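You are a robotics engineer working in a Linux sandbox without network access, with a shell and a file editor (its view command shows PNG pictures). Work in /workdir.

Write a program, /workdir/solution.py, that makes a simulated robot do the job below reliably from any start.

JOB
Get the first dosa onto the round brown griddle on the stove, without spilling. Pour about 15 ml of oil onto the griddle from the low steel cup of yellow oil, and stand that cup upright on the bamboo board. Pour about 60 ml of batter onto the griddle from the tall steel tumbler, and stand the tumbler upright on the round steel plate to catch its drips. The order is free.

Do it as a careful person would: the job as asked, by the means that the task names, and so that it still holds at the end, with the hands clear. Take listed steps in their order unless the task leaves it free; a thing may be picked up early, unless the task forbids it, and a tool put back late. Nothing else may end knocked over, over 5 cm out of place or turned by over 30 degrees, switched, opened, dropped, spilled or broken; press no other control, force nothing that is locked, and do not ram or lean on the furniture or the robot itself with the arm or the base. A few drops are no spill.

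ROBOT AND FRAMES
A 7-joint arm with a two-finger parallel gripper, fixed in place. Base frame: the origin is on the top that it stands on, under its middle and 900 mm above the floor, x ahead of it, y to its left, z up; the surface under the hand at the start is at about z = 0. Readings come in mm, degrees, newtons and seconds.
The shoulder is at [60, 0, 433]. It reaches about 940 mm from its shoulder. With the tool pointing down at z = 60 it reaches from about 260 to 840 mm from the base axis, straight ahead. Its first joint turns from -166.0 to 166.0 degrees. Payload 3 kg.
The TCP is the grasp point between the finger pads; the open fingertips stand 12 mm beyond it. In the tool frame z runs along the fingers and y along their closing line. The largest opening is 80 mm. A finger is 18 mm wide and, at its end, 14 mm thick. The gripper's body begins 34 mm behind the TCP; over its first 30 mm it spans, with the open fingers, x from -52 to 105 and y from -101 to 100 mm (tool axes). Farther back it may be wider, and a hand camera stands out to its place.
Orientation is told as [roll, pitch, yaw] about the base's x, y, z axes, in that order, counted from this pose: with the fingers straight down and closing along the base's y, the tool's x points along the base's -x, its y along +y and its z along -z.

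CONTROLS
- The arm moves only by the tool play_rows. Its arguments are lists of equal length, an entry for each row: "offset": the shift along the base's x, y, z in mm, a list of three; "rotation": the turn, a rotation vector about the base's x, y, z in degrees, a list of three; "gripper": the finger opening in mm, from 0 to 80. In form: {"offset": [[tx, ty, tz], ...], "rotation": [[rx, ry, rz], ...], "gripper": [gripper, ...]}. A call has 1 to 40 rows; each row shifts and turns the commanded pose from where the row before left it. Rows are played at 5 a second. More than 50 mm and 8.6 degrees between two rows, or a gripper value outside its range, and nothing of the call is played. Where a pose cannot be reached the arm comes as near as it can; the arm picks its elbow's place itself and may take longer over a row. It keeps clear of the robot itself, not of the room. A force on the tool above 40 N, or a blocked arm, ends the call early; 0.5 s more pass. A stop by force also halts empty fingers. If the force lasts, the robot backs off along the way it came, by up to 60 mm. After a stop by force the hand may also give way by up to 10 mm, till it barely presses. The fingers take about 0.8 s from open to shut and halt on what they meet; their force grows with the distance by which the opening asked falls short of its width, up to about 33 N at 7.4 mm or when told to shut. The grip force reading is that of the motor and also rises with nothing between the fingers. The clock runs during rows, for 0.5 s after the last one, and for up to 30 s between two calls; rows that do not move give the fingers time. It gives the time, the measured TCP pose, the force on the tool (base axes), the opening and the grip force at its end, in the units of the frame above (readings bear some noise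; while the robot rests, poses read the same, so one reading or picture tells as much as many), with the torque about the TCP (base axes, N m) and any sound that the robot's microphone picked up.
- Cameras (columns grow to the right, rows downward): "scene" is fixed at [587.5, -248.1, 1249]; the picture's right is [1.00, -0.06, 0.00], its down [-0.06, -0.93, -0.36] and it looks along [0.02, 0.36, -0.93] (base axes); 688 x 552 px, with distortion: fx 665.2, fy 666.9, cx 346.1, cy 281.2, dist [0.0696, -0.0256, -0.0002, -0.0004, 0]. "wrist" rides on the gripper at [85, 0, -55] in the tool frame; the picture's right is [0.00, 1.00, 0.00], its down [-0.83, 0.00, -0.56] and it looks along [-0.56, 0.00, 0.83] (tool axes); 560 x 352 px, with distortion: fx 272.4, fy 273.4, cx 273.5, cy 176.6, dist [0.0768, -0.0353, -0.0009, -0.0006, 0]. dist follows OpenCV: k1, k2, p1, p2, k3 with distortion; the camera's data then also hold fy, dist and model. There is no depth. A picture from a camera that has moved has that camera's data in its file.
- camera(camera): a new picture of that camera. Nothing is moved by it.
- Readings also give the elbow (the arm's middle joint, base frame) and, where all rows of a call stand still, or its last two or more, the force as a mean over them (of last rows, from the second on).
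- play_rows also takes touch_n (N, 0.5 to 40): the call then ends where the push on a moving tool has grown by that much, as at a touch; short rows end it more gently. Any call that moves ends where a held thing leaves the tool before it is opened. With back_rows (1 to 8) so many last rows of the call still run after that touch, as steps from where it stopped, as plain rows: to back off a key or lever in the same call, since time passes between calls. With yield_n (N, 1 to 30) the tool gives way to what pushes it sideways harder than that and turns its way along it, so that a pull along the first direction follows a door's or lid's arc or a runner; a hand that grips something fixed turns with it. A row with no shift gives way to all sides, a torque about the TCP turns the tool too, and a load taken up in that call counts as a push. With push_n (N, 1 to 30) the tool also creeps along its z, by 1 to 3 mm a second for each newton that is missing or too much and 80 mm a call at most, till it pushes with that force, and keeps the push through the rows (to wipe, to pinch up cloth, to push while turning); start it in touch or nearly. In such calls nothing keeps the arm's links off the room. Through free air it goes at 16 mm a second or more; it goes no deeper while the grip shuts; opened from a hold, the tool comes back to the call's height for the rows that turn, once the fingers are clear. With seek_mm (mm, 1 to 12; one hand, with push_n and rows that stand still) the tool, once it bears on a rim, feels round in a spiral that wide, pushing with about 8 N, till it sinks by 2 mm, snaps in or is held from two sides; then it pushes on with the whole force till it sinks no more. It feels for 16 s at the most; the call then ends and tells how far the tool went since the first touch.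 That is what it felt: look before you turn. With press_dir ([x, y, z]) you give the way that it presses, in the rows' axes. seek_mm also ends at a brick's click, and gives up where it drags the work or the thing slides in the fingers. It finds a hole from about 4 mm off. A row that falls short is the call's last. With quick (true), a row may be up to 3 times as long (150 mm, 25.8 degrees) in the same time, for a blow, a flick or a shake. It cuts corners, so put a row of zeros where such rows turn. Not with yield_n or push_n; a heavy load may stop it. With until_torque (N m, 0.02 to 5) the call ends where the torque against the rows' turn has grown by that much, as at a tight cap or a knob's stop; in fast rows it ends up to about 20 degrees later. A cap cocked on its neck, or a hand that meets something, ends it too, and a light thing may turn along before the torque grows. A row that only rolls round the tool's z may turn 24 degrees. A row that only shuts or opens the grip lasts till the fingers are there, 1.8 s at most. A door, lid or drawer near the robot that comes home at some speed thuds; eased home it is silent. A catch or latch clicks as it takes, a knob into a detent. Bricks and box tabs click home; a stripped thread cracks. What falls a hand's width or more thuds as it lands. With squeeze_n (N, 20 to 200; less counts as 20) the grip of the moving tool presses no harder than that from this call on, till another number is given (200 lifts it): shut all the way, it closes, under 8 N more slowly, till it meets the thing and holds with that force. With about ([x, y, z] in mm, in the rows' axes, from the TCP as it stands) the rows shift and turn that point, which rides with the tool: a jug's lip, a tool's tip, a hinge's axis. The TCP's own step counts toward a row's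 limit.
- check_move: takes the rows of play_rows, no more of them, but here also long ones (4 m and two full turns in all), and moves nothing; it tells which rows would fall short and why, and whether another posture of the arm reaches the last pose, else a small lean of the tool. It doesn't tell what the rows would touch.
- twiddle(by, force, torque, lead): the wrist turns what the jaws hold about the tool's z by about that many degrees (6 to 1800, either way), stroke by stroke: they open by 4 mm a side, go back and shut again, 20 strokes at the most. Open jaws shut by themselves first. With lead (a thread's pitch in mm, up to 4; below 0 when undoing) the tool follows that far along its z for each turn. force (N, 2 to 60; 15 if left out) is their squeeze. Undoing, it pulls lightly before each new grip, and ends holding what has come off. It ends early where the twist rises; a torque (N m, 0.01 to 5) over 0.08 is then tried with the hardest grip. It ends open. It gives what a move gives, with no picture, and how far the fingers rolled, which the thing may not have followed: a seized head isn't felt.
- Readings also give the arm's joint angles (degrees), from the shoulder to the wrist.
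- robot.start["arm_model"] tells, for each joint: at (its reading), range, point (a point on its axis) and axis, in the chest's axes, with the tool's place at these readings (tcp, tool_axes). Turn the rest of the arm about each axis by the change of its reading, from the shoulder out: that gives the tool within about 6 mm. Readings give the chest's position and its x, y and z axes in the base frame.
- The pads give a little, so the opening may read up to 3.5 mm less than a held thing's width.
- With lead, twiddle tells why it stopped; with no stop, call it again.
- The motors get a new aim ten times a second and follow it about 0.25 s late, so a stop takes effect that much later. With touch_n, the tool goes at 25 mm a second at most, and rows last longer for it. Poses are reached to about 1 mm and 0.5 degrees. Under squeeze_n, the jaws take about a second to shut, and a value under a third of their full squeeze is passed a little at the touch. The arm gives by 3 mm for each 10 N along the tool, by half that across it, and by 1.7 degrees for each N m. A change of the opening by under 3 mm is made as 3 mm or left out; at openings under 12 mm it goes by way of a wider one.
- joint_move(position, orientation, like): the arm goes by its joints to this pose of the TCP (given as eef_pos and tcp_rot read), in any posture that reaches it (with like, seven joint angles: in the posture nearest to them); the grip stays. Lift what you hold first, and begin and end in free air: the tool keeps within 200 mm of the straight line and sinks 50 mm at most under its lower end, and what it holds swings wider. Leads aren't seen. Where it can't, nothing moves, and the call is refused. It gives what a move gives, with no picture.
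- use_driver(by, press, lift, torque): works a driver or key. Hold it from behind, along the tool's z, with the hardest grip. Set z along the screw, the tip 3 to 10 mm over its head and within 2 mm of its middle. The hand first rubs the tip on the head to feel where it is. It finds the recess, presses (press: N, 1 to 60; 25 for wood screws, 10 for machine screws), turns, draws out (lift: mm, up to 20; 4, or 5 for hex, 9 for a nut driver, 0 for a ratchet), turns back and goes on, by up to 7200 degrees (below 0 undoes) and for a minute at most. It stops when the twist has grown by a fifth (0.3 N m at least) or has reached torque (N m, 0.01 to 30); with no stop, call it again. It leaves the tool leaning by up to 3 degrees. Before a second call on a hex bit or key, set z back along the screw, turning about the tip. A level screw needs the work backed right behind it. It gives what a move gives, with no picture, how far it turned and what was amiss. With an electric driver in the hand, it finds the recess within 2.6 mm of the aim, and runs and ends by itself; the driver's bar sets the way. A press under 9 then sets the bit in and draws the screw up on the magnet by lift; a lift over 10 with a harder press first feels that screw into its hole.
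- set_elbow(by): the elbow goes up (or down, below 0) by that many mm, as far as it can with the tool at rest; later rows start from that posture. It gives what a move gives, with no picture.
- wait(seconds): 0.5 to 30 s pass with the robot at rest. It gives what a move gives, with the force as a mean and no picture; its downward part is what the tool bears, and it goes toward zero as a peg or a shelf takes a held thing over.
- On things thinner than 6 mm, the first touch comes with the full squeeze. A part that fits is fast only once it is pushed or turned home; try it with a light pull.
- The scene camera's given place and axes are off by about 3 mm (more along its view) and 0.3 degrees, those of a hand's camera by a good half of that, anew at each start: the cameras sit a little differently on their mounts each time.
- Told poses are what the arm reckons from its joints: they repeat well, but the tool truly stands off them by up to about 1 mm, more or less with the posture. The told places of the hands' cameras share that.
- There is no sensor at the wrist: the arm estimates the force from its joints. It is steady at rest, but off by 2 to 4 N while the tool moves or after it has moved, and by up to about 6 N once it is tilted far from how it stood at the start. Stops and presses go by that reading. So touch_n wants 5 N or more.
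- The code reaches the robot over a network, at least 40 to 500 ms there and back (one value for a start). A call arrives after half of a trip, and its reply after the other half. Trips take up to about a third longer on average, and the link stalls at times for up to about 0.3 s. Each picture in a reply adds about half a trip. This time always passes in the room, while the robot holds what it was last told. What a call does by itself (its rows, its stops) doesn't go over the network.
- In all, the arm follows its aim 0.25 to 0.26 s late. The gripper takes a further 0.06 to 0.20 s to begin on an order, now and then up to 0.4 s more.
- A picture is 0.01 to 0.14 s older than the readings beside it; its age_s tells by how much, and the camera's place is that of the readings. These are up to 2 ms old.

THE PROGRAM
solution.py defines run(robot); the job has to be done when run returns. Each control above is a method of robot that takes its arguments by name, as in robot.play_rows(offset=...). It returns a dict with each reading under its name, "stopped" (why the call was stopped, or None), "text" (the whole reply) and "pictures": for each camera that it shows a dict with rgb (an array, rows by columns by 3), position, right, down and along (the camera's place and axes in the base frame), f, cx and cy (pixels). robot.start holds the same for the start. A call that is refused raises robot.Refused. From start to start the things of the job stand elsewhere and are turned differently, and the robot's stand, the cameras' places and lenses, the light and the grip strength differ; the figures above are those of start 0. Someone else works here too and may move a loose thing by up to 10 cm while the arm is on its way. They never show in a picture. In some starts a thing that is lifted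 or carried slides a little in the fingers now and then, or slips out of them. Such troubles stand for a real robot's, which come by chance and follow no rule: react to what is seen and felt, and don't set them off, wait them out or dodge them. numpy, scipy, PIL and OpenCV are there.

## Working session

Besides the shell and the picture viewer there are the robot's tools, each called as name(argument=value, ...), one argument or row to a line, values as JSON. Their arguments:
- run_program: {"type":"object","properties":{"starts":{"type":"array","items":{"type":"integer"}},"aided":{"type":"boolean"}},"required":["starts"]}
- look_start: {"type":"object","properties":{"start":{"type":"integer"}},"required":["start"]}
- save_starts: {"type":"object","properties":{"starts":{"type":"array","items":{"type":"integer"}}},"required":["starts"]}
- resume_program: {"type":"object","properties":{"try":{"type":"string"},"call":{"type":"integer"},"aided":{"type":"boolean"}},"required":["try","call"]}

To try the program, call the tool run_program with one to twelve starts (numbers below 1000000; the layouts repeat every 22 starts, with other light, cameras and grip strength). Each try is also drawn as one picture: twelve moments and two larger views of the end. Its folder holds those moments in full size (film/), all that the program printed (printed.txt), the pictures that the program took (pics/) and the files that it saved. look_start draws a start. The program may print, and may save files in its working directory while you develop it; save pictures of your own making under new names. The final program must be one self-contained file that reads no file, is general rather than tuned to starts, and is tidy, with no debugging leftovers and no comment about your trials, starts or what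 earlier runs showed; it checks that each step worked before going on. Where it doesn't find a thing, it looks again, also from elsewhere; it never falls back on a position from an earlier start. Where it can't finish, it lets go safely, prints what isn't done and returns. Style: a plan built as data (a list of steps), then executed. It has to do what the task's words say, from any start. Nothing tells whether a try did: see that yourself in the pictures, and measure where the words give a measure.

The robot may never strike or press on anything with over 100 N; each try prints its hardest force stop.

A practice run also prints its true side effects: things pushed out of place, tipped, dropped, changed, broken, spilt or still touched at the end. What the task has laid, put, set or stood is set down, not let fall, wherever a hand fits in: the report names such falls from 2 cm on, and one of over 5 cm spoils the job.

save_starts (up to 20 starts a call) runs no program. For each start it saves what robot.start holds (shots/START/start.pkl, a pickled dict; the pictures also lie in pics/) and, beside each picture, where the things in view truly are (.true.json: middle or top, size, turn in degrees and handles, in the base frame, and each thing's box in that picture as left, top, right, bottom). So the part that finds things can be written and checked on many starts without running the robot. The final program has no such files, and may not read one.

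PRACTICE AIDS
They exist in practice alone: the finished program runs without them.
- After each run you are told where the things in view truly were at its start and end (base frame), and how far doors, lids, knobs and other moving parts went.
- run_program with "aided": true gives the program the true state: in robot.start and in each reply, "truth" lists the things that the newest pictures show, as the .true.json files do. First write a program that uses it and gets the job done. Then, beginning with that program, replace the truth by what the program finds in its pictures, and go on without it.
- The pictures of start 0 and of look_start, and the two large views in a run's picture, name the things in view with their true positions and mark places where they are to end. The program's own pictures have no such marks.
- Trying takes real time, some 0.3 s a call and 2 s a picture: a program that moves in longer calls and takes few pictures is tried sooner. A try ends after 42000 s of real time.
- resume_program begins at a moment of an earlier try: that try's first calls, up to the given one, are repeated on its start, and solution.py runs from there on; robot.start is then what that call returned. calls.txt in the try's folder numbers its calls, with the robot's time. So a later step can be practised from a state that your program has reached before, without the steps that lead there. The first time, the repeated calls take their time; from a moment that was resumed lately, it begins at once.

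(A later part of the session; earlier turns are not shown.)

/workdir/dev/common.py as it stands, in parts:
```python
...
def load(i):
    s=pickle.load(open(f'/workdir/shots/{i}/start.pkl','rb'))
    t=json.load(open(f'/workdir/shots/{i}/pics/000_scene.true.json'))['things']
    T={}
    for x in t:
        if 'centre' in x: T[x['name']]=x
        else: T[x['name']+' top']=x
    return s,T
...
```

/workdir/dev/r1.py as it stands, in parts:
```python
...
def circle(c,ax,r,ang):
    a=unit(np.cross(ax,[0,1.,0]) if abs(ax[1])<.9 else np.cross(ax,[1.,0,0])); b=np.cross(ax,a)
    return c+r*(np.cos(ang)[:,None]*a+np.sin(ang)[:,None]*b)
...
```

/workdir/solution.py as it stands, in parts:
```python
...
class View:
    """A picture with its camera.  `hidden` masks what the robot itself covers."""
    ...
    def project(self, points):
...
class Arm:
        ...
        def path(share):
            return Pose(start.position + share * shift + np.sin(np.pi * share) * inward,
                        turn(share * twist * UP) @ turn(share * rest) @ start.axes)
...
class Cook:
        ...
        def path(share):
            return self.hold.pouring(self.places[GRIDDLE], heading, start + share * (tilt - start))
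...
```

run_program(
  starts=[100,101,102,103,104,105,106,107,108,109,110,111],
  aided=false,
)

```text
start 100: the program ran to its end; ended at 280 s after 116 calls; force stops 0; side effects: none; picture: runs/024_start100/film.png
truly, at the start (base frame, mm): oil cup middle [818.0, 75.0, 22.0], turned -29.0 degrees; tawa griddle middle [874.0, 277.0, 154.0], turned -38.0 degrees; bamboo board top [290.0, 280.0, 18.0], turned 0.0 degrees; steel tumbler middle [673.0, 98.0, 49.0], turned -92.0 degrees; steel plate top [380.0, -10.0, 4.0], turned 0.0 degrees
truly, at the end (base frame, mm): oil cup middle [349.0, 300.0, 40.0], turned 32.0 degrees; tawa griddle middle [874.0, 277.0, 154.0], turned -38.0 degrees; bamboo board top [290.0, 280.0, 18.0], turned 0.0 degrees; steel tumbler middle [381.0, -10.0, 53.0], turned -14.0 degrees; steel plate top [380.0, -10.0, 4.0], turned 0.0 degrees; bamboo board middle [290.0, 280.0, 9.0], turned 0.0 degrees; steel ladle middle [571.0, 268.0, 16.0], turned 88.0 degrees; red check tea towel middle [359.0, 545.0, 3.0], its own corners [[461.0, 469.0, 1.0], [462.0, 475.0, 3.0], [454.0, 473.0, 4.0], [452.0, 471.0, 7.0]], 26% lying open; steel plate middle [380.0, -10.0, 11.0], turned 0.0 degrees; money plant middle [578.0, 539.0, 113.0], turned 0.0 degrees; salt tin lid middle [130.0, 535.0, 56.0], turned 0.0 degrees; teaspoon middle [205.0, 540.0, 7.0], turned 85.0 degrees; glass saucer middle [585.0, 542.0, 8.0], turned 0.0 degrees; salt tin middle [130.0, 535.0, 25.0], turned 0.0 degrees
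truly, parts that move: left stove knob turns from 0 (shut) to 165 (open) degrees: 0 at the start, 0 to 0 on the way, 0 at the end; right stove knob turns from 0 (shut) to 165 (open) degrees: 0 at the start, 0 to 0 on the way, 0 at the end; dial turns from 0 (shut) to 355 (open) degrees: 0 at the start, 0 to 0 on the way, 0 at the end
Done.
61.9/88 15.5/50

start 101: the program ran to its end; ended at 246 s after 115 calls; force stops 0; side effects: none; picture: runs/024_start101/film.png
truly, at the start (base frame, mm): oil cup middle [842.0, 51.0, 22.0], turned 12.0 degrees; tawa griddle middle [874.0, 277.0, 154.0], turned -38.0 degrees; bamboo board top [290.0, 280.0, 18.0], turned 0.0 degrees; steel tumbler middle [674.0, -114.0, 49.0], turned 108.0 degrees; steel plate top [372.0, -61.0, 4.0], turned 90.0 degrees; bamboo board middle [290.0, 280.0, 9.0], turned 0.0 degrees; steel plate middle [372.0, -61.0, 11.0], turned 90.0 degrees
truly, at the end (base frame, mm): oil cup middle [374.0, 289.0, 40.0], turned 84.0 degrees; tawa griddle middle [874.0, 277.0, 154.0], turned -38.0 degrees; bamboo board top [290.0, 280.0, 18.0], turned 0.0 degrees; steel tumbler middle [374.0, -62.0, 53.0], turned 36.0 degrees; steel plate top [372.0, -61.0, 4.0], turned 90.0 degrees; bamboo board middle [290.0, 280.0, 9.0], turned 0.0 degrees; steel ladle middle [571.0, 268.0, 16.0], turned 88.0 degrees; red check tea towel middle [359.0, 545.0, 3.0], its own corners [[461.0, 469.0, 1.0], [462.0, 475.0, 3.0], [454.0, 473.0, 4.0], [452.0, 471.0, 7.0]], 26% lying open; money plant middle [578.0, 539.0, 113.0], turned 0.0 degrees; steel plate middle [372.0, -61.0, 11.0], turned 90.0 degrees; glass saucer middle [585.0, 542.0, 8.0], turned 0.0 degrees; salt tin lid middle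 [130.0, 535.0, 56.0], turned 0.0 degrees; pan support middle [800.0, 335.0, 109.0], turned 0.0 degrees; teaspoon middle [205.0, 540.0, 7.0], turned 85.0 degrees
truly, parts that move: left stove knob turns from 0 (shut) to 165 (open) degrees: 0 at the start, 0 to 0 on the way, 0 at the end; top right drawer unit drawer slides from 0 (shut) to 475 (open) mm: 0 at the start, 0 to 0 on the way, 0 at the end; second right drawer unit drawer slides from 0 (shut) to 475 (open) mm: 0 at the start, 0 to 0 on the way, 0 at the end; right stove knob turns from 0 (shut) to 165 (open) degrees: 0 at the start, 0 to 0 on the way, 0 at the end; dial turns from 0 (shut) to 355 (open) degrees: 0 at the start, 0 to 0 on the way, 0 at the end
Done.
62.0/121 15.9/57

start 102: the program ran to its end; ended at 292 s after 127 calls; force stops 0; side effects: none; picture: runs/024_start102/film.png
truly, at the start (base frame, mm): oil cup middle [786.0, 33.0, 22.0], turned 113.0 degrees; tawa griddle middle [874.0, 277.0, 154.0], turned -38.0 degrees; bamboo board top [290.0, 280.0, 18.0], turned 0.0 degrees; steel tumbler middle [718.0, -100.0, 49.0], turned 68.0 degrees; steel plate top [380.0, -10.0, 4.0], turned 0.0 degrees
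truly, at the end (base frame, mm): oil cup middle [373.0, 302.0, 40.0], turned 71.0 degrees; tawa griddle middle [874.0, 277.0, 154.0], turned -38.0 degrees; bamboo board top [290.0, 280.0, 18.0], turned 0.0 degrees; steel tumbler middle [380.0, -10.0, 53.0], turned 8.0 degrees; bamboo board middle [290.0, 280.0, 9.0], turned 0.0 degrees; red check tea towel middle [359.0, 545.0, 3.0], its own corners [[461.0, 469.0, 1.0], [462.0, 475.0, 3.0], [454.0, 473.0, 4.0], [452.0, 471.0, 7.0]], 26% lying open; steel ladle middle [571.0, 268.0, 16.0], turned 88.0 degrees; salt tin lid middle [130.0, 535.0, 56.0], turned 0.0 degrees; teaspoon middle [205.0, 540.0, 7.0], turned 85.0 degrees; money plant middle [578.0, 539.0, 113.0], turned 0.0 degrees; salt tin middle [130.0, 535.0, 25.0], turned 0.0 degrees; glass saucer middle [585.0, 542.0, 8.0], turned 0.0 degrees; steel plate middle [380.0, -10.0, 11.0], turned 0.0 degrees
truly, parts that move: left stove knob turns from 0 (shut) to 165 (open) degrees: 0 at the start, 0 to 0 on the way, 0 at the end; top right drawer unit drawer slides from 0 (shut) to 475 (open) mm: 0 at the start, 0 to 0 on the way, 0 at the end; right stove knob turns from 0 (shut) to 165 (open) degrees: 0 at the start, 0 to 0 on the way, 0 at the end; dial turns from 0 (shut) to 355 (open) degrees: 0 at the start, 0 to 0 on the way, 0 at the end
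Done.
62.2/116 16.9/50

start 103: the program ran to its end; ended at 36 s after 27 calls; force stops 0; side effects: none; picture: runs/024_start103/film.png
truly, at the start (base frame, mm): oil cup middle [798.0, 2.0, 22.0], turned -129.0 degrees; tawa griddle middle [874.0, 277.0, 154.0], turned -38.0 degrees; bamboo board top [290.0, 280.0, 18.0], turned 0.0 degrees; steel tumbler middle [640.0, 19.0, 49.0], turned -153.0 degrees; steel plate top [400.0, -34.0, 4.0], turned 8.0 degrees; steel ladle middle [571.0, 268.0, 16.0], turned 88.0 degrees
truly, at the end (base frame, mm): oil cup middle [798.0, 2.0, 22.0], turned -129.0 degrees; tawa griddle middle [874.0, 277.0, 154.0], turned -38.0 degrees; bamboo board top [290.0, 280.0, 18.0], turned 0.0 degrees; steel tumbler middle [640.0, 19.0, 49.0], turned -153.0 degrees; steel plate top [400.0, -34.0, 4.0], turned 8.0 degrees; water jug middle [-90.0, 296.0, 73.0], turned -166.0 degrees; bamboo board middle [290.0, 280.0, 9.0], turned 0.0 degrees; flour tin lid middle [-82.0, 415.0, 106.0], turned 3.0 degrees; flour tin middle [-83.0, 413.0, 50.0], turned 3.0 degrees; salt tin lid middle [130.0, 535.0, 56.0], turned 0.0 degrees; salt tin middle [130.0, 535.0, 25.0], turned 0.0 degrees; dial middle [30.0, 570.0, 48.0], turned to 0.0 degrees (shut 0.0, open 355.0); steel plate middle [400.0, -34.0, 11.0], turned 8.0 degrees; kitchen timer middle [30.0, 570.0, 17.0], turned 0.0 degrees; teaspoon middle [205.0, 540.0, 7.0], turned 85.0 degrees
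truly, parts that move: dial turns from 0 (shut) to 355 (open) degrees: 0 at the start, 0 to 0 on the way, 0 at the end
Trouble: the arm fell short of its aim
Trouble: the arm fell short of its aim
Trouble: the arm fell short of its aim
Trouble: the arm fell short of its aim
Trouble: the arm fell short of its aim
Trouble: the arm fell short of its aim
Trouble: the arm fell short of its aim
Trouble: the arm fell short of its aim
Trouble: the arm fell short of its aim
Trouble: the arm fell short of its aim
Not done: pour 60 ml of batter onto the griddle; stand the tumbler on the steel plate; pour 15 ml of oil onto the griddle; stand the oil cup on the bamboo board
0.0/0 0.0/0

start 104: the program ran to its end; ended at 280 s after 119 calls; force stops 0; side effects: none; picture: runs/024_start104/film.png
truly, at the start (base frame, mm): oil cup middle [801.0, 2.0, 22.0], turned -22.0 degrees; tawa griddle middle [874.0, 277.0, 154.0], turned -38.0 degrees; bamboo board top [290.0, 280.0, 18.0], turned 0.0 degrees; steel tumbler middle [605.0, 47.0, 49.0], turned -125.0 degrees; steel plate top [313.0, -48.0, 4.0], turned -95.0 degrees
truly, at the end (base frame, mm): oil cup middle [378.0, 290.0, 40.0], turned 16.0 degrees; tawa griddle middle [874.0, 277.0, 154.0], turned -38.0 degrees; bamboo board top [290.0, 280.0, 18.0], turned 0.0 degrees; steel tumbler middle [316.0, -47.0, 53.0], turned 143.0 degrees; steel plate top [313.0, -48.0, 4.0], turned -95.0 degrees; bamboo board middle [290.0, 280.0, 9.0], turned 0.0 degrees; steel ladle middle [571.0, 268.0, 16.0], turned 88.0 degrees; red check tea towel middle [359.0, 545.0, 3.0], its own corners [[461.0, 469.0, 1.0], [462.0, 475.0, 3.0], [454.0, 473.0, 4.0], [452.0, 471.0, 7.0]], 26% lying open; salt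 tin lid middle [130.0, 535.0, 56.0], turned 0.0 degrees; money plant middle [578.0, 539.0, 113.0], turned 0.0 degrees; teaspoon middle [205.0, 540.0, 7.0], turned 85.0 degrees; salt tin middle [130.0, 535.0, 25.0], turned 0.0 degrees; glass saucer middle [585.0, 542.0, 8.0], turned 0.0 degrees
truly, parts that move: left stove knob turns from 0 (shut) to 165 (open) degrees: 0 at the start, 0 to 0 on the way, 0 at the end; right stove knob turns from 0 (shut) to 165 (open) degrees: 0 at the start, 0 to 0 on the way, 0 at the end; dial turns from 0 (shut) to 355 (open) degrees: 0 at the start, 0 to 0 on the way, 0 at the end
Done.
61.7/114 14.7/59

start 105: the program ran to its end; ended at 253 s after 118 calls; force stops 0; side effects: none; picture: runs/024_start105/film.png
truly, at the start (base frame, mm): oil cup middle [647.0, -561.0, 22.0], turned 175.0 degrees; tawa griddle middle [814.0, -422.0, 154.0], turned -83.0 degrees; bamboo board top [403.0, -7.0, 18.0], turned -45.0 degrees; steel tumbler middle [342.0, -371.0, 49.0], turned -7.0 degrees; steel plate top [161.0, -224.0, 4.0], turned 49.0 degrees; steel ladle middle [593.0, -214.0, 16.0], turned 43.0 degrees; bamboo board middle [403.0, -7.0, 9.0], turned -45.0 degrees
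truly, at the end (base frame, mm): oil cup middle [474.0, -67.0, 40.0], turned 76.0 degrees; tawa griddle middle [814.0, -422.0, 154.0], turned -83.0 degrees; bamboo board top [403.0, -7.0, 18.0], turned -45.0 degrees; steel tumbler middle [162.0, -225.0, 53.0], turned -90.0 degrees; steel plate top [161.0, -224.0, 4.0], turned 49.0 degrees; bamboo board middle [403.0, -7.0, 9.0], turned -45.0 degrees; steel ladle middle [593.0, -214.0, 16.0], turned 43.0 degrees; red check tea towel middle [639.0, 131.0, 3.0], its own corners [[657.0, 5.0, 1.0], [662.0, 10.0, 3.0], [656.0, 14.0, 4.0], [653.0, 13.0, 7.0]], 26% lying open; money plant middle [790.0, -27.0, 113.0], turned -45.0 degrees; teaspoon middle [527.0, 237.0, 7.0], turned 40.0 degrees; salt tin middle [470.0, 287.0, 25.0], turned -45.0 degrees; glass saucer middle [797.0, -30.0, 8.0], turned -45.0 degrees
truly, parts that move: left stove knob turns from 0 (shut) to 165 (open) degrees: 0 at the start, 0 to 0 on the way, 0 at the end; right stove knob turns from 0 (shut) to 165 (open) degrees: 0 at the start, 0 to 0 on the way, 0 at the end; dial turns from 0 (shut) to 355 (open) degrees: 0 at the start, 0 to 0 on the way, 0 at the end
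Done.
61.3/112 15.7/53

start 106: the program ran to its end; ended at 264 s after 115 calls; force stops 0; side effects: none; picture: runs/024_start106/film.png
truly, at the start (base frame, mm): oil cup middle [883.0, -3.0, 22.0], turned -156.0 degrees; tawa griddle middle [874.0, 277.0, 154.0], turned -38.0 degrees; bamboo board top [290.0, 280.0, 18.0], turned 0.0 degrees; steel tumbler middle [630.0, -7.0, 49.0], turned -156.0 degrees; steel plate top [380.0, -10.0, 4.0], turned 0.0 degrees; steel plate middle [380.0, -10.0, 11.0], turned 0.0 degrees
truly, at the end (base frame, mm): oil cup middle [382.0, 293.0, 40.0], turned 170.0 degrees; tawa griddle middle [874.0, 277.0, 154.0], turned -38.0 degrees; bamboo board top [290.0, 280.0, 18.0], turned 0.0 degrees; steel tumbler middle [380.0, -11.0, 53.0], turned 139.0 degrees; bamboo board middle [290.0, 280.0, 9.0], turned 0.0 degrees; steel ladle middle [571.0, 268.0, 16.0], turned 88.0 degrees; red check tea towel middle [359.0, 545.0, 3.0], its own corners [[461.0, 469.0, 1.0], [462.0, 475.0, 3.0], [454.0, 473.0, 4.0], [452.0, 471.0, 7.0]], 26% lying open; salt tin lid middle [130.0, 535.0, 56.0], turned 0.0 degrees; money plant middle [578.0, 539.0, 113.0], turned 0.0 degrees; teaspoon middle [205.0, 540.0, 7.0], turned 85.0 degrees; salt tin middle [130.0, 535.0, 25.0], turned 0.0 degrees; glass saucer middle [585.0, 542.0, 8.0], turned 0.0 degrees; steel plate middle [380.0, -10.0, 11.0], turned 0.0 degrees
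truly, parts that move: left stove knob turns from 0 (shut) to 165 (open) degrees: 0 at the start, 0 to 0 on the way, 0 at the end; top right drawer unit drawer slides from 0 (shut) to 475 (open) mm: 0 at the start, 0 to 0 on the way, 0 at the end; right stove knob turns from 0 (shut) to 165 (open) degrees: 0 at the start, 0 to 0 on the way, 0 at the end; dial turns from 0 (shut) to 355 (open) degrees: 0 at the start, 0 to 0 on the way, 0 at the end
Done.
60.4/88 14.8/54

start 107: the program ran to its end; ended at 259 s after 115 calls; force stops 0; side effects: none; picture: runs/024_start107/film.png
truly, at the start (base frame, mm): oil cup middle [780.0, 50.0, 22.0], turned -159.0 degrees; tawa griddle middle [874.0, 277.0, 154.0], turned -38.0 degrees; bamboo board top [290.0, 280.0, 18.0], turned 0.0 degrees; steel tumbler middle [604.0, 8.0, 49.0], turned 141.0 degrees; steel plate top [380.0, -10.0, 4.0], turned 0.0 degrees; bamboo board middle [290.0, 280.0, 9.0], turned 0.0 degrees
truly, at the end (base frame, mm): oil cup middle [374.0, 300.0, 40.0], turned -126.0 degrees; tawa griddle middle [874.0, 277.0, 154.0], turned -38.0 degrees; bamboo board top [290.0, 280.0, 18.0], turned 0.0 degrees; steel tumbler middle [381.0, -10.0, 53.0], turned 68.0 degrees; steel plate top [380.0, -10.0, 4.0], turned 0.0 degrees; bamboo board middle [290.0, 280.0, 9.0], turned 0.0 degrees; steel ladle middle [571.0, 268.0, 16.0], turned 88.0 degrees; red check tea towel middle [359.0, 545.0, 3.0], its own corners [[461.0, 469.0, 1.0], [462.0, 475.0, 3.0], [454.0, 473.0, 4.0], [452.0, 471.0, 7.0]], 26% lying open; steel plate middle [380.0, -10.0, 11.0], turned 0.0 degrees; money plant middle [578.0, 539.0, 113.0], turned 0.0 degrees; glass saucer middle [585.0,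 542.0, 8.0], turned 0.0 degrees; pan support middle [800.0, 335.0, 109.0], turned 0.0 degrees; salt tin lid middle [130.0, 535.0, 56.0], turned 0.0 degrees; teaspoon middle [205.0, 540.0, 7.0], turned 85.0 degrees
truly, parts that move: left stove knob turns from 0 (shut) to 165 (open) degrees: 0 at the start, 0 to 0 on the way, 0 at the end; right stove knob turns from 0 (shut) to 165 (open) degrees: 0 at the start, 0 to 0 on the way, 0 at the end
Done.
62.2/117 14.4/49

start 108: the program ran to its end; ended at 258 s after 115 calls; force stops 0; side effects: none; picture: runs/024_start108/film.png
truly, at the start (base frame, mm): oil cup middle [839.0, -67.0, 22.0], turned -119.0 degrees; tawa griddle middle [874.0, 277.0, 154.0], turned -38.0 degrees; bamboo board top [290.0, 280.0, 18.0], turned 0.0 degrees; steel tumbler middle [628.0, -17.0, 49.0], turned 33.0 degrees; steel plate top [385.0, -59.0, 4.0], turned -177.0 degrees; bamboo board middle [290.0, 280.0, 9.0], turned 0.0 degrees; steel ladle middle [571.0, 268.0, 16.0], turned 88.0 degrees; money plant middle [578.0, 539.0, 113.0], turned 0.0 degrees; red check tea towel middle [359.0, 545.0, 3.0], its own corners [[461.0, 469.0, 1.0], [462.0, 475.0, 3.0], [454.0, 473.0, 4.0], [452.0, 471.0, 7.0]], 26% lying open
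truly, at the end (base frame, mm): oil cup middle [368.0, 297.0, 40.0], turned -121.0 degrees; tawa griddle middle [874.0, 277.0, 154.0], turned -38.0 degrees; bamboo board top [290.0, 280.0, 18.0], turned 0.0 degrees; steel tumbler middle [387.0, -61.0, 53.0], turned -44.0 degrees; steel plate top [385.0, -59.0, 4.0], turned -177.0 degrees; bamboo board middle [290.0, 280.0, 9.0], turned 0.0 degrees; steel ladle middle [571.0, 268.0, 16.0], turned 88.0 degrees; red check tea towel middle [359.0, 545.0, 3.0], its own corners [[461.0, 469.0, 1.0], [462.0, 475.0, 3.0], [454.0, 473.0, 4.0], [452.0, 471.0, 7.0]], 26% lying open; salt tin lid middle [130.0, 535.0, 56.0], turned 0.0 degrees; teaspoon middle [205.0, 540.0, 7.0], turned 85.0 degrees; money plant middle [578.0, 539.0, 113.0], turned 0.0 degrees; salt tin middle [130.0, 535.0, 25.0], turned 0.0 degrees; glass saucer middle [585.0, 542.0, 8.0], turned 0.0 degrees
truly, parts that move: left stove knob turns from 0 (shut) to 165 (open) degrees: 0 at the start, 0 to 0 on the way, 0 at the end; right stove knob turns from 0 (shut) to 165 (open) degrees: 0 at the start, 0 to 0 on the way, 0 at the end; dial turns from 0 (shut) to 355 (open) degrees: 0 at the start, 0 to 0 on the way, 0 at the end
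Done.
59.9/110 14.4/46

start 109: the program ran to its end; ended at 360 s after 159 calls; force stops 0; side effects: none; picture: runs/024_start109/film.png
truly, at the start (base frame, mm): oil cup middle [814.0, 97.0, 22.0], turned -175.0 degrees; tawa griddle middle [874.0, 277.0, 154.0], turned -38.0 degrees; bamboo board top [290.0, 280.0, 18.0], turned 0.0 degrees; steel tumbler middle [610.0, -88.0, 49.0], turned 125.0 degrees; steel plate top [279.0, -41.0, 4.0], turned 83.0 degrees
truly, at the end (base frame, mm): oil cup middle [238.0, 311.0, 40.0], turned 68.0 degrees; tawa griddle middle [874.0, 277.0, 154.0], turned -38.0 degrees; bamboo board top [290.0, 280.0, 18.0], turned 0.0 degrees; steel tumbler middle [279.0, -39.0, 53.0], turned 53.0 degrees; bamboo board middle [290.0, 280.0, 9.0], turned 0.0 degrees; salt tin lid middle [130.0, 535.0, 56.0], turned 0.0 degrees; salt tin middle [130.0, 535.0, 25.0], turned 0.0 degrees; teaspoon middle [205.0, 540.0, 7.0], turned 85.0 degrees; red check tea towel middle [359.0, 545.0, 3.0], its own corners [[461.0, 469.0, 1.0], [462.0, 475.0, 3.0], [454.0, 473.0, 4.0], [452.0, 471.0, 7.0]], 26% lying open; flour tin lid middle [-82.0, 415.0, 106.0], turned 3.0 degrees; dial middle [30.0, 570.0, 48.0], turned to 0.0 degrees (shut 0.0, open 355.0); water jug middle [-90.0, 296.0, 73.0], turned -166.0 degrees; kitchen timer middle [30.0, 570.0, 17.0], turned 0.0 degrees; flour tin middle [-83.0, 413.0, 50.0], turned 3.0 degrees; steel ladle middle [571.0, 268.0, 16.0], turned 88.0 degrees
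truly, parts that move: left stove knob turns from 0 (shut) to 165 (open) degrees: 0 at the start, 0 to 0 on the way, 0 at the end; top right drawer unit drawer slides from 0 (shut) to 475 (open) mm: 0 at the start, 0 to 0 on the way, 0 at the end; right stove knob turns from 0 (shut) to 165 (open) degrees: 0 at the start, 0 to 0 on the way, 0 at the end; dial turns from 0 (shut) to 355 (open) degrees: 0 at the start, 0 to 0 on the way, 0 at the end
Trouble: the oil cup slid in the fingers
Done.
60.8/98 17.2/60

start 110: the program ran to its end; ended at 241 s after 116 calls; force stops 0; side effects: none; picture: runs/024_start110/film.png
truly, at the start (base frame, mm): oil cup middle [699.0, -78.0, 22.0], turned -16.0 degrees; tawa griddle middle [874.0, 277.0, 154.0], turned -38.0 degrees; bamboo board top [290.0, 280.0, 18.0], turned 0.0 degrees; steel tumbler middle [656.0, 56.0, 49.0], turned 112.0 degrees; steel plate top [321.0, -45.0, 4.0], turned -103.0 degrees; steel plate middle [321.0, -45.0, 11.0], turned -103.0 degrees
truly, at the end (base frame, mm): oil cup middle [377.0, 280.0, 40.0], turned 27.0 degrees; tawa griddle middle [874.0, 277.0, 154.0], turned -38.0 degrees; bamboo board top [290.0, 280.0, 18.0], turned 0.0 degrees; steel tumbler middle [323.0, -46.0, 53.0], turned 150.0 degrees; steel plate top [321.0, -45.0, 4.0], turned -103.0 degrees; bamboo board middle [290.0, 280.0, 9.0], turned 0.0 degrees; steel ladle middle [571.0, 268.0, 16.0], turned 88.0 degrees; red check tea towel middle [359.0, 545.0, 3.0], its own corners [[461.0, 469.0, 1.0], [462.0, 475.0, 3.0], [454.0, 473.0, 4.0], [452.0, 471.0, 7.0]], 26% lying open; salt tin lid middle [130.0, 535.0, 56.0], turned 0.0 degrees; money plant middle [578.0, 539.0, 113.0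], turned 0.0 degrees; teaspoon middle [205.0, 540.0, 7.0], turned 85.0 degrees; salt tin middle [130.0, 535.0, 25.0], turned 0.0 degrees; glass saucer middle [585.0, 542.0, 8.0], turned 0.0 degrees
truly, parts that move: left stove knob turns from 0 (shut) to 165 (open) degrees: 0 at the start, 0 to 0 on the way, 0 at the end; top right drawer unit drawer slides from 0 (shut) to 475 (open) mm: 0 at the start, 0 to 0 on the way, 0 at the end; right stove knob turns from 0 (shut) to 165 (open) degrees: 0 at the start, 0 to 0 on the way, 0 at the end; dial turns from 0 (shut) to 355 (open) degrees: 0 at the start, 0 to 0 on the way, 0 at the end
Done.
61.7/104 15.6/52

start 111: the program ran to its end; ended at 270 s after 115 calls; force stops 0; side effects: none; picture: runs/024_start111/film.png
truly, at the start (base frame, mm): oil cup middle [852.0, -69.0, 22.0], turned -39.0 degrees; tawa griddle middle [874.0, 277.0, 154.0], turned -38.0 degrees; bamboo board top [290.0, 280.0, 18.0], turned 0.0 degrees; steel tumbler middle [584.0, -33.0, 49.0], turned -47.0 degrees; steel plate top [380.0, -10.0, 4.0], turned 0.0 degrees; steel plate middle [380.0, -10.0, 11.0], turned 0.0 degrees
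truly, at the end (base frame, mm): oil cup middle [372.0, 293.0, 40.0], turned -60.0 degrees; tawa griddle middle [874.0, 277.0, 154.0], turned -38.0 degrees; bamboo board top [290.0, 280.0, 18.0], turned 0.0 degrees; steel tumbler middle [382.0, -10.0, 53.0], turned -115.0 degrees; bamboo board middle [290.0, 280.0, 9.0], turned 0.0 degrees; steel ladle middle [571.0, 268.0, 16.0], turned 88.0 degrees; red check tea towel middle [359.0, 545.0, 3.0], its own corners [[461.0, 469.0, 1.0], [462.0, 475.0, 3.0], [454.0, 473.0, 4.0], [452.0, 471.0, 7.0]], 26% lying open; salt tin lid middle [130.0, 535.0, 56.0], turned 0.0 degrees; teaspoon middle [205.0, 540.0, 7.0], turned 85.0 degrees; money plant middle [578.0, 539.0, 113.0], turned 0.0 degrees; salt tin middle [130.0, 535.0, 25.0], turned 0.0 degrees; glass saucer middle [585.0, 542.0, 8.0], turned 0.0 degrees; steel plate middle [380.0, -10.0, 11.0], turned 0.0 degrees
truly, parts that move: left stove knob turns from 0 (shut) to 165 (open) degrees: 0 at the start, 0 to 0 on the way, 0 at the end; right stove knob turns from 0 (shut) to 165 (open) degrees: 0 at the start, 0 to 0 on the way, 0 at the end; dial turns from 0 (shut) to 355 (open) degrees: 0 at the start, 0 to 0 on the way, 0 at the end
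Done.
60.5/85 14.7/57
```

```bash
cd /workdir/runs/024_start103; cat notes.txt; cat calls.txt | cut -c1-250; python - <<'E'
import pickle, numpy as np
for m in pickle.load(open('moves.pkl','rb')): print(m[:8])
E
```

```text
[1 p0 t0] spot griddle 1.28 [798. 336. 140.]
[1 p0 t0] stove 359.0 320.0
[1 p0 t0] spot steel plate 0.76 [402. -21.  20.]
[1 p0 t0] spot bamboo board 1.0 [372. 294.  18.]
[1 p0 t0] spot steel tumbler 0.67 [219. 210.  96.]
[1 p0 t0] spot oil cup 0.95 [795.   9.  25.]
[1 p0 t0] go 0 265 85 [46.56 15.05]
[3 p1 t7] spot steel tumbler 0.38 [119. 184.  96.]
[3 p1 t7] go 0 280 15 [31.78  3.93]
[5 p2 t11] spot steel tumbler 0.45 [113. 184.  96.]
[7 p3 t14] rim [112.94 186.04  96.24] 0.18
>> Trouble: the arm fell short of its aim
>> Trouble: the arm fell short of its aim
>> Trouble: the arm fell short of its aim
>> Trouble: the arm fell short of its aim
>> Trouble: the arm fell short of its aim
>> Trouble: the arm fell short of its aim
>> Trouble: the arm fell short of its aim
>> Trouble: the arm fell short of its aim
>> Trouble: the arm fell short of its aim
>> Trouble: the arm fell short of its aim
>> Not done: pour 60 ml of batter onto the griddle; stand the tumbler on the steel plate; pour 15 ml of oil onto the griddle; stand the oil cup on the bamboo board
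>> 0.0/0 0.0/0
[27 p3 t36] q min [-26.2 -33.3  20.1 159.2  -4.4  25.4 -42.2] max [ 58.8 -15.7 120.3 173.7  37.5  63.5 -21.5]
1 0.1 s camera
2 7.2 s play_rows
3 7.3 s camera
4 10.8 s play_rows
5 10.8 s camera
6 13.9 s play_rows
7 14.0 s camera
8 15.9 s play_rows
9 17.0 s wait
10 18.2 s play_rows
11 19.2 s play_rows
12 20.1 s play_rows
13 21.2 s wait
14 22.4 s play_rows
15 23.4 s play_rows
16 24.4 s play_rows
17 25.6 s wait
18 26.8 s play_rows
19 27.8 s play_rows
20 28.8 s play_rows
21 29.9 s wait
22 31.1 s play_rows
23 32.0 s play_rows
24 33.0 s play_rows
25 34.1 s wait
26 35.3 s play_rows
27 36.3 s play_rows
(2, 7.2, [222.1, 243.6, 284.0], [-0.2, 24.0, 84.7], [42.4, -18.1, 20.1, 159.2, -4.4, 59.8, -21.5], 79.9, [0.1, 0.9, 0.1], None)
(4, 10.8, [112.9, 218.5, 284.7], [0.2, 24.0, 100.1], [58.8, -33.3, 26.7, 170.0, 6.6, 63.5, -25.6], 79.9, [-0.3, 0.0, -0.3], None)
(6, 13.9, [111.3, 196.0, 132.1], [-0.1, 24.0, 99.9], [-26.2, -15.7, 120.3, 172.8, 24.5, 25.4, -32.4], 79.9, [0.7, -0.7, -0.9], None)
(8, 15.9, [110.9, 196.0, 176.6], [-0.1, 24.1, 99.8], [15.4, -27.3, 84.3, 173.7, 37.5, 42.3, -42.2], 79.9, [0.1, -0.7, -0.7], None)
(9, 17.0, [111.0, 195.9, 176.5], [-0.1, 24.1, 99.8], [15.3, -27.3, 84.4, 173.7, 37.5, 42.3, -42.1], 79.9, [0.0, -0.7, -0.7], None)
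(10, 18.2, [111.1, 195.9, 176.5], [-0.1, 24.1, 99.8], [15.3, -27.3, 84.4, 173.7, 37.5, 42.3, -42.1], 79.9, [0.0, -0.7, -0.8], None)
(11, 19.2, [111.1, 195.9, 176.5], [-0.1, 24.1, 99.8], [15.3, -27.3, 84.4, 173.7, 37.5, 42.3, -42.1], 79.9, [0.0, -0.7, -0.8], None)
(12, 20.1, [111.1, 195.9, 176.5], [-0.1, 24.1, 99.8], [15.3, -27.3, 84.4, 173.7, 37.5, 42.3, -42.1], 79.9, [0.0, -0.7, -0.7], None)
(13, 21.2, [111.1, 195.9, 176.5], [-0.1, 24.1, 99.8], [15.3, -27.3, 84.4, 173.7, 37.5, 42.3, -42.1], 79.9, [0.0, -0.7, -0.8], None)
(14, 22.4, [111.1, 195.9, 176.5], [-0.1, 24.1, 99.8], [15.3, -27.3, 84.4, 173.7, 37.5, 42.3, -42.1], 79.9, [0.0, -0.7, -0.7], None)
(15, 23.4, [111.1, 195.9, 176.5], [-0.1, 24.1, 99.8], [15.3, -27.3, 84.4, 173.7, 37.5, 42.3, -42.1], 79.9, [0.0, -0.8, -0.8], None)
(16, 24.4, [111.1, 195.9, 176.5], [-0.1, 24.1, 99.8], [15.3, -27.3, 84.4, 173.7, 37.5, 42.3, -42.1], 79.9, [0.0, -0.7, -0.7], None)
(17, 25.6, [111.1, 195.9, 176.5], [-0.1, 24.1, 99.8], [15.3, -27.3, 84.4, 173.7, 37.5, 42.3, -42.1], 79.9, [0.1, -0.7, -0.8], None)
(18, 26.8, [111.1, 195.9, 176.5], [-0.1, 24.1, 99.8], [15.3, -27.3, 84.4, 173.7, 37.5, 42.3, -42.1], 79.9, [0.0, -0.8, -0.7], None)
(19, 27.8, [111.1, 195.9, 176.5], [-0.1, 24.1, 99.8], [15.3, -27.3, 84.4, 173.7, 37.5, 42.3, -42.1], 79.9, [0.0, -0.7, -0.8], None)
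(20, 28.8, [111.1, 195.9, 176.5], [-0.1, 24.1, 99.8], [15.3, -27.3, 84.4, 173.7, 37.5, 42.3, -42.1], 79.9, [0.1, -0.8, -0.8], None)
(21, 29.9, [111.1, 195.9, 176.5], [-0.1, 24.1, 99.8], [15.3, -27.3, 84.4, 173.7, 37.5, 42.3, -42.1], 79.9, [0.0, -0.7, -0.8], None)
(22, 31.1, [111.1, 195.9, 176.5], [-0.1, 24.1, 99.8], [15.3, -27.3, 84.4, 173.7, 37.5, 42.3, -42.1], 79.9, [0.1, -0.7, -0.8], None)
(23, 32.0, [111.1, 195.9, 176.5], [-0.1, 24.1, 99.8], [15.3, -27.3, 84.4, 173.7, 37.5, 42.3, -42.1], 79.9, [0.0, -0.8, -0.8], None)
(24, 33.0, [111.1, 195.9, 176.5], [-0.1, 24.1, 99.8], [15.3, -27.3, 84.4, 173.7, 37.5, 42.3, -42.1], 79.9, [0.0, -0.7, -0.7], None)
(25, 34.1, [111.1, 195.9, 176.5], [-0.1, 24.1, 99.8], [15.3, -27.3, 84.4, 173.7, 37.5, 42.3, -42.1], 79.9, [0.0, -0.8, -0.7], None)
(26, 35.3, [111.1, 195.9, 176.5], [-0.1, 24.1, 99.8], [15.3, -27.3, 84.4, 173.7, 37.5, 42.3, -42.1], 79.9, [0.1, -0.8, -0.7], None)
(27, 36.3, [111.1, 195.9, 176.5], [-0.1, 24.1, 99.8], [15.3, -27.3, 84.4, 173.7, 37.5, 42.3, -42.1], 79.9, [0.0, -0.8, -0.8], None)
```

View /workdir/runs/024_start103/film.png

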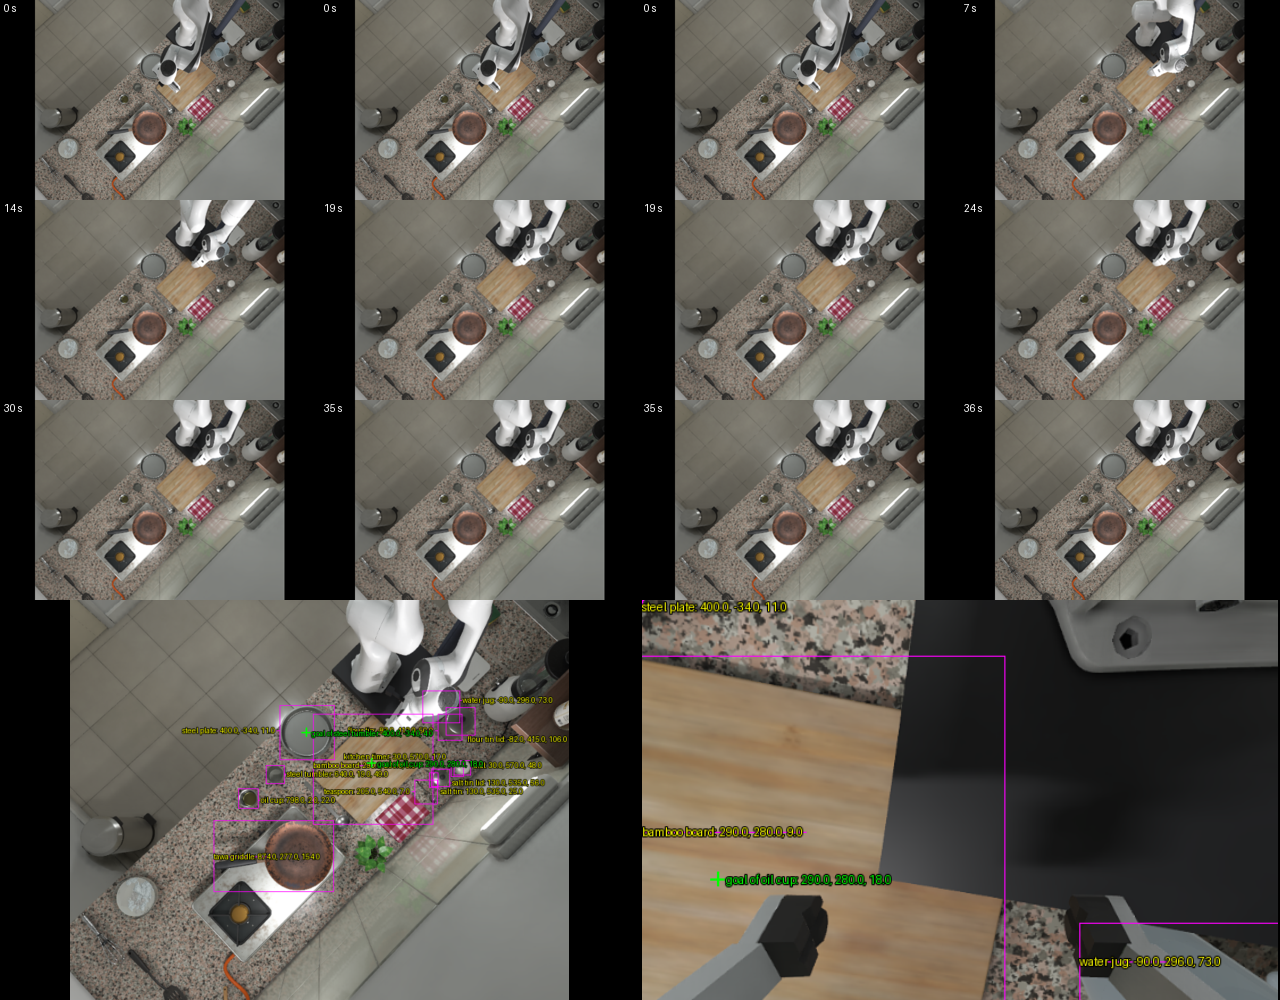

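```bash
cd /workdir/dev; cat lg.py; cat common.py | head -40; cat > g1.py <<'E'
import sys,pickle,numpy as np,cv2
sys.path.insert(0,'/workdir')
from solution import *
L=pickle.load(open('/workdir/runs/024_start103/log.pkl','rb'))
e=L[0]; v=View(e['pic'])
img=v.rgb.astype(np.uint8).copy()
for p in [(219,210,96),(640,19,96)]:
    u=v.project(np.array(p,float)); cv2.circle(img,tuple(np.round(u).astype(int)),24,(255,0,0),1)
cv2.imwrite('/workdir/viz/g1.png',cv2.resize(img[...,::-1],None,fx=2,fy=2,interpolation=cv2.INTER_CUBIC))
E
python g1.py
```

```text
import pickle,sys,glob,numpy as np
from common import *
exec(open('p1_head.py').read()+open('p2_view.py').read()+open('p3_vessel.py').read()+open('p4_arm.py').read()+open('p5_job.py').read())
np.set_printoptions(precision=2,suppress=True,linewidth=220)
def logs(pat):
    for d in sorted(glob.glob(f'/workdir/runs/{pat}')):
        try: yield d.split('/')[-1],pickle.load(open(d+'/log.pkl','rb'))
        except FileNotFoundError: pass
def pose_of(l):
    return Pose(np.array(l['read']['eef_pos']),Rotation.from_euler('xyz',l['read']['tcp_rot'],degrees=True).as_matrix()@TOOL_AT_REST)
def view_of(l):
    v=View(l['pic']); p=pose_of(l)
    if l['cam']=='wrist': v.eye+=p.axes@l.get('eye',np.zeros(3))
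    return v
def tr(l,name):
    for x in l['truth'] or []:
        if x['name']==name and 'centre' in x: return x
def draw(v,V,rim,s=2,col=(255,0,0),gain=1.4):
    im=cv2.resize((np.clip(v.rgb/255*gain,0,1)**.8*255).astype(np.uint8),None,fx=s,fy=s,interpolation=cv2.INTER_CUBIC)
    for r,d in V.edges:
        for p in v.project(rim.centre-rim.axis*d+rim.spokes(60)*r): cv2.circle(im,tuple(np.round((p+.5)*s-.5).astype(int)),1,col,-1)
    return im
VES={v.name:v for v in(TUMBLER,OIL_CUP)}
import pickle, json, numpy as np, cv2
def load(i):
    s=pickle.load(open(f'/workdir/shots/{i}/start.pkl','rb'))
    t=json.load(open(f'/workdir/shots/{i}/pics/000_scene.true.json'))['things']
    T={}
    for x in t:
        if 'centre' in x: T[x['name']]=x
        else: T[x['name']+' top']=x
    return s,T
def sheet(ims,cols,path):
    h=max(i.shape[0] for i in ims); w=max(i.shape[1] for i in ims)
    rows=(len(ims)+cols-1)//cols
    S=np.zeros((rows*h,cols*w,3),np.uint8)
    for k,im in enumerate(ims):
        S[k//cols*h:k//cols*h+im.shape[0],k%cols*w:k%cols*w+im.shape[1]]=im
    cv2.imwrite(path,S[:,:,::-1])
```

View /workdir/viz/g1.png

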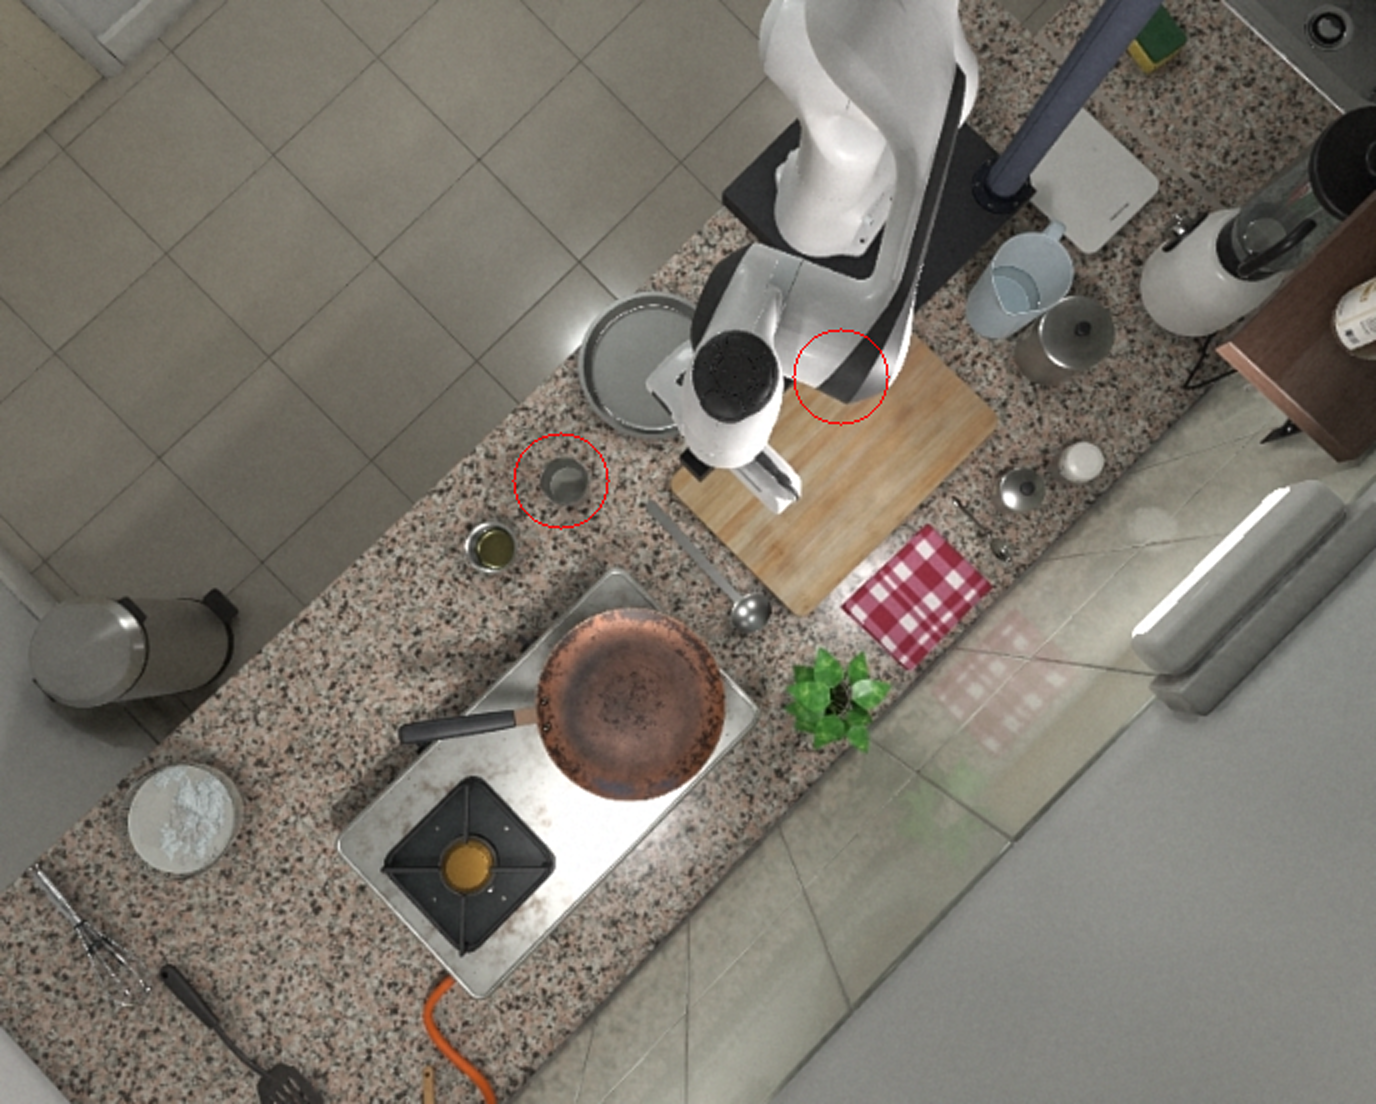

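save_starts(
  starts=[1000,1001,1002,1003,1004,1005,1006,1007,1008,1009,1010,1011,1012,1013,1014,1015,1016,1017,1018,1019],
)

```text
shots/1000: start.pkl, pics/000_scene.true.json, pics/000_wrist.true.json
shots/1001: start.pkl, pics/000_scene.true.json, pics/000_wrist.true.json
shots/1002: start.pkl, pics/000_scene.true.json, pics/000_wrist.true.json
shots/1003: start.pkl, pics/000_scene.true.json, pics/000_wrist.true.json
shots/1004: start.pkl, pics/000_scene.true.json, pics/000_wrist.true.json
shots/1005: start.pkl, pics/000_scene.true.json, pics/000_wrist.true.json
shots/1006: start.pkl, pics/000_scene.true.json, pics/000_wrist.true.json
shots/1007: start.pkl, pics/000_scene.true.json, pics/000_wrist.true.json
shots/1008: start.pkl, pics/000_scene.true.json, pics/000_wrist.true.json
shots/1009: start.pkl, pics/000_scene.true.json, pics/000_wrist.true.json
shots/1010: start.pkl, pics/000_scene.true.json, pics/000_wrist.true.json
shots/1011: start.pkl, pics/000_scene.true.json, pics/000_wrist.true.json
shots/1012: start.pkl, pics/000_scene.true.json, pics/000_wrist.true.json
shots/1013: start.pkl, pics/000_scene.true.json, pics/000_wrist.true.json
shots/1014: start.pkl, pics/000_scene.true.json, pics/000_wrist.true.json
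shots/1015: start.pkl, pics/000_scene.true.json, pics/000_wrist.true.json
shots/1016: start.pkl, pics/000_scene.true.json, pics/000_wrist.true.json
shots/1017: start.pkl, pics/000_scene.true.json, pics/000_wrist.true.json
shots/1018: start.pkl, pics/000_scene.true.json, pics/000_wrist.true.json
shots/1019: start.pkl, pics/000_scene.true.json, pics/000_wrist.true.json
```

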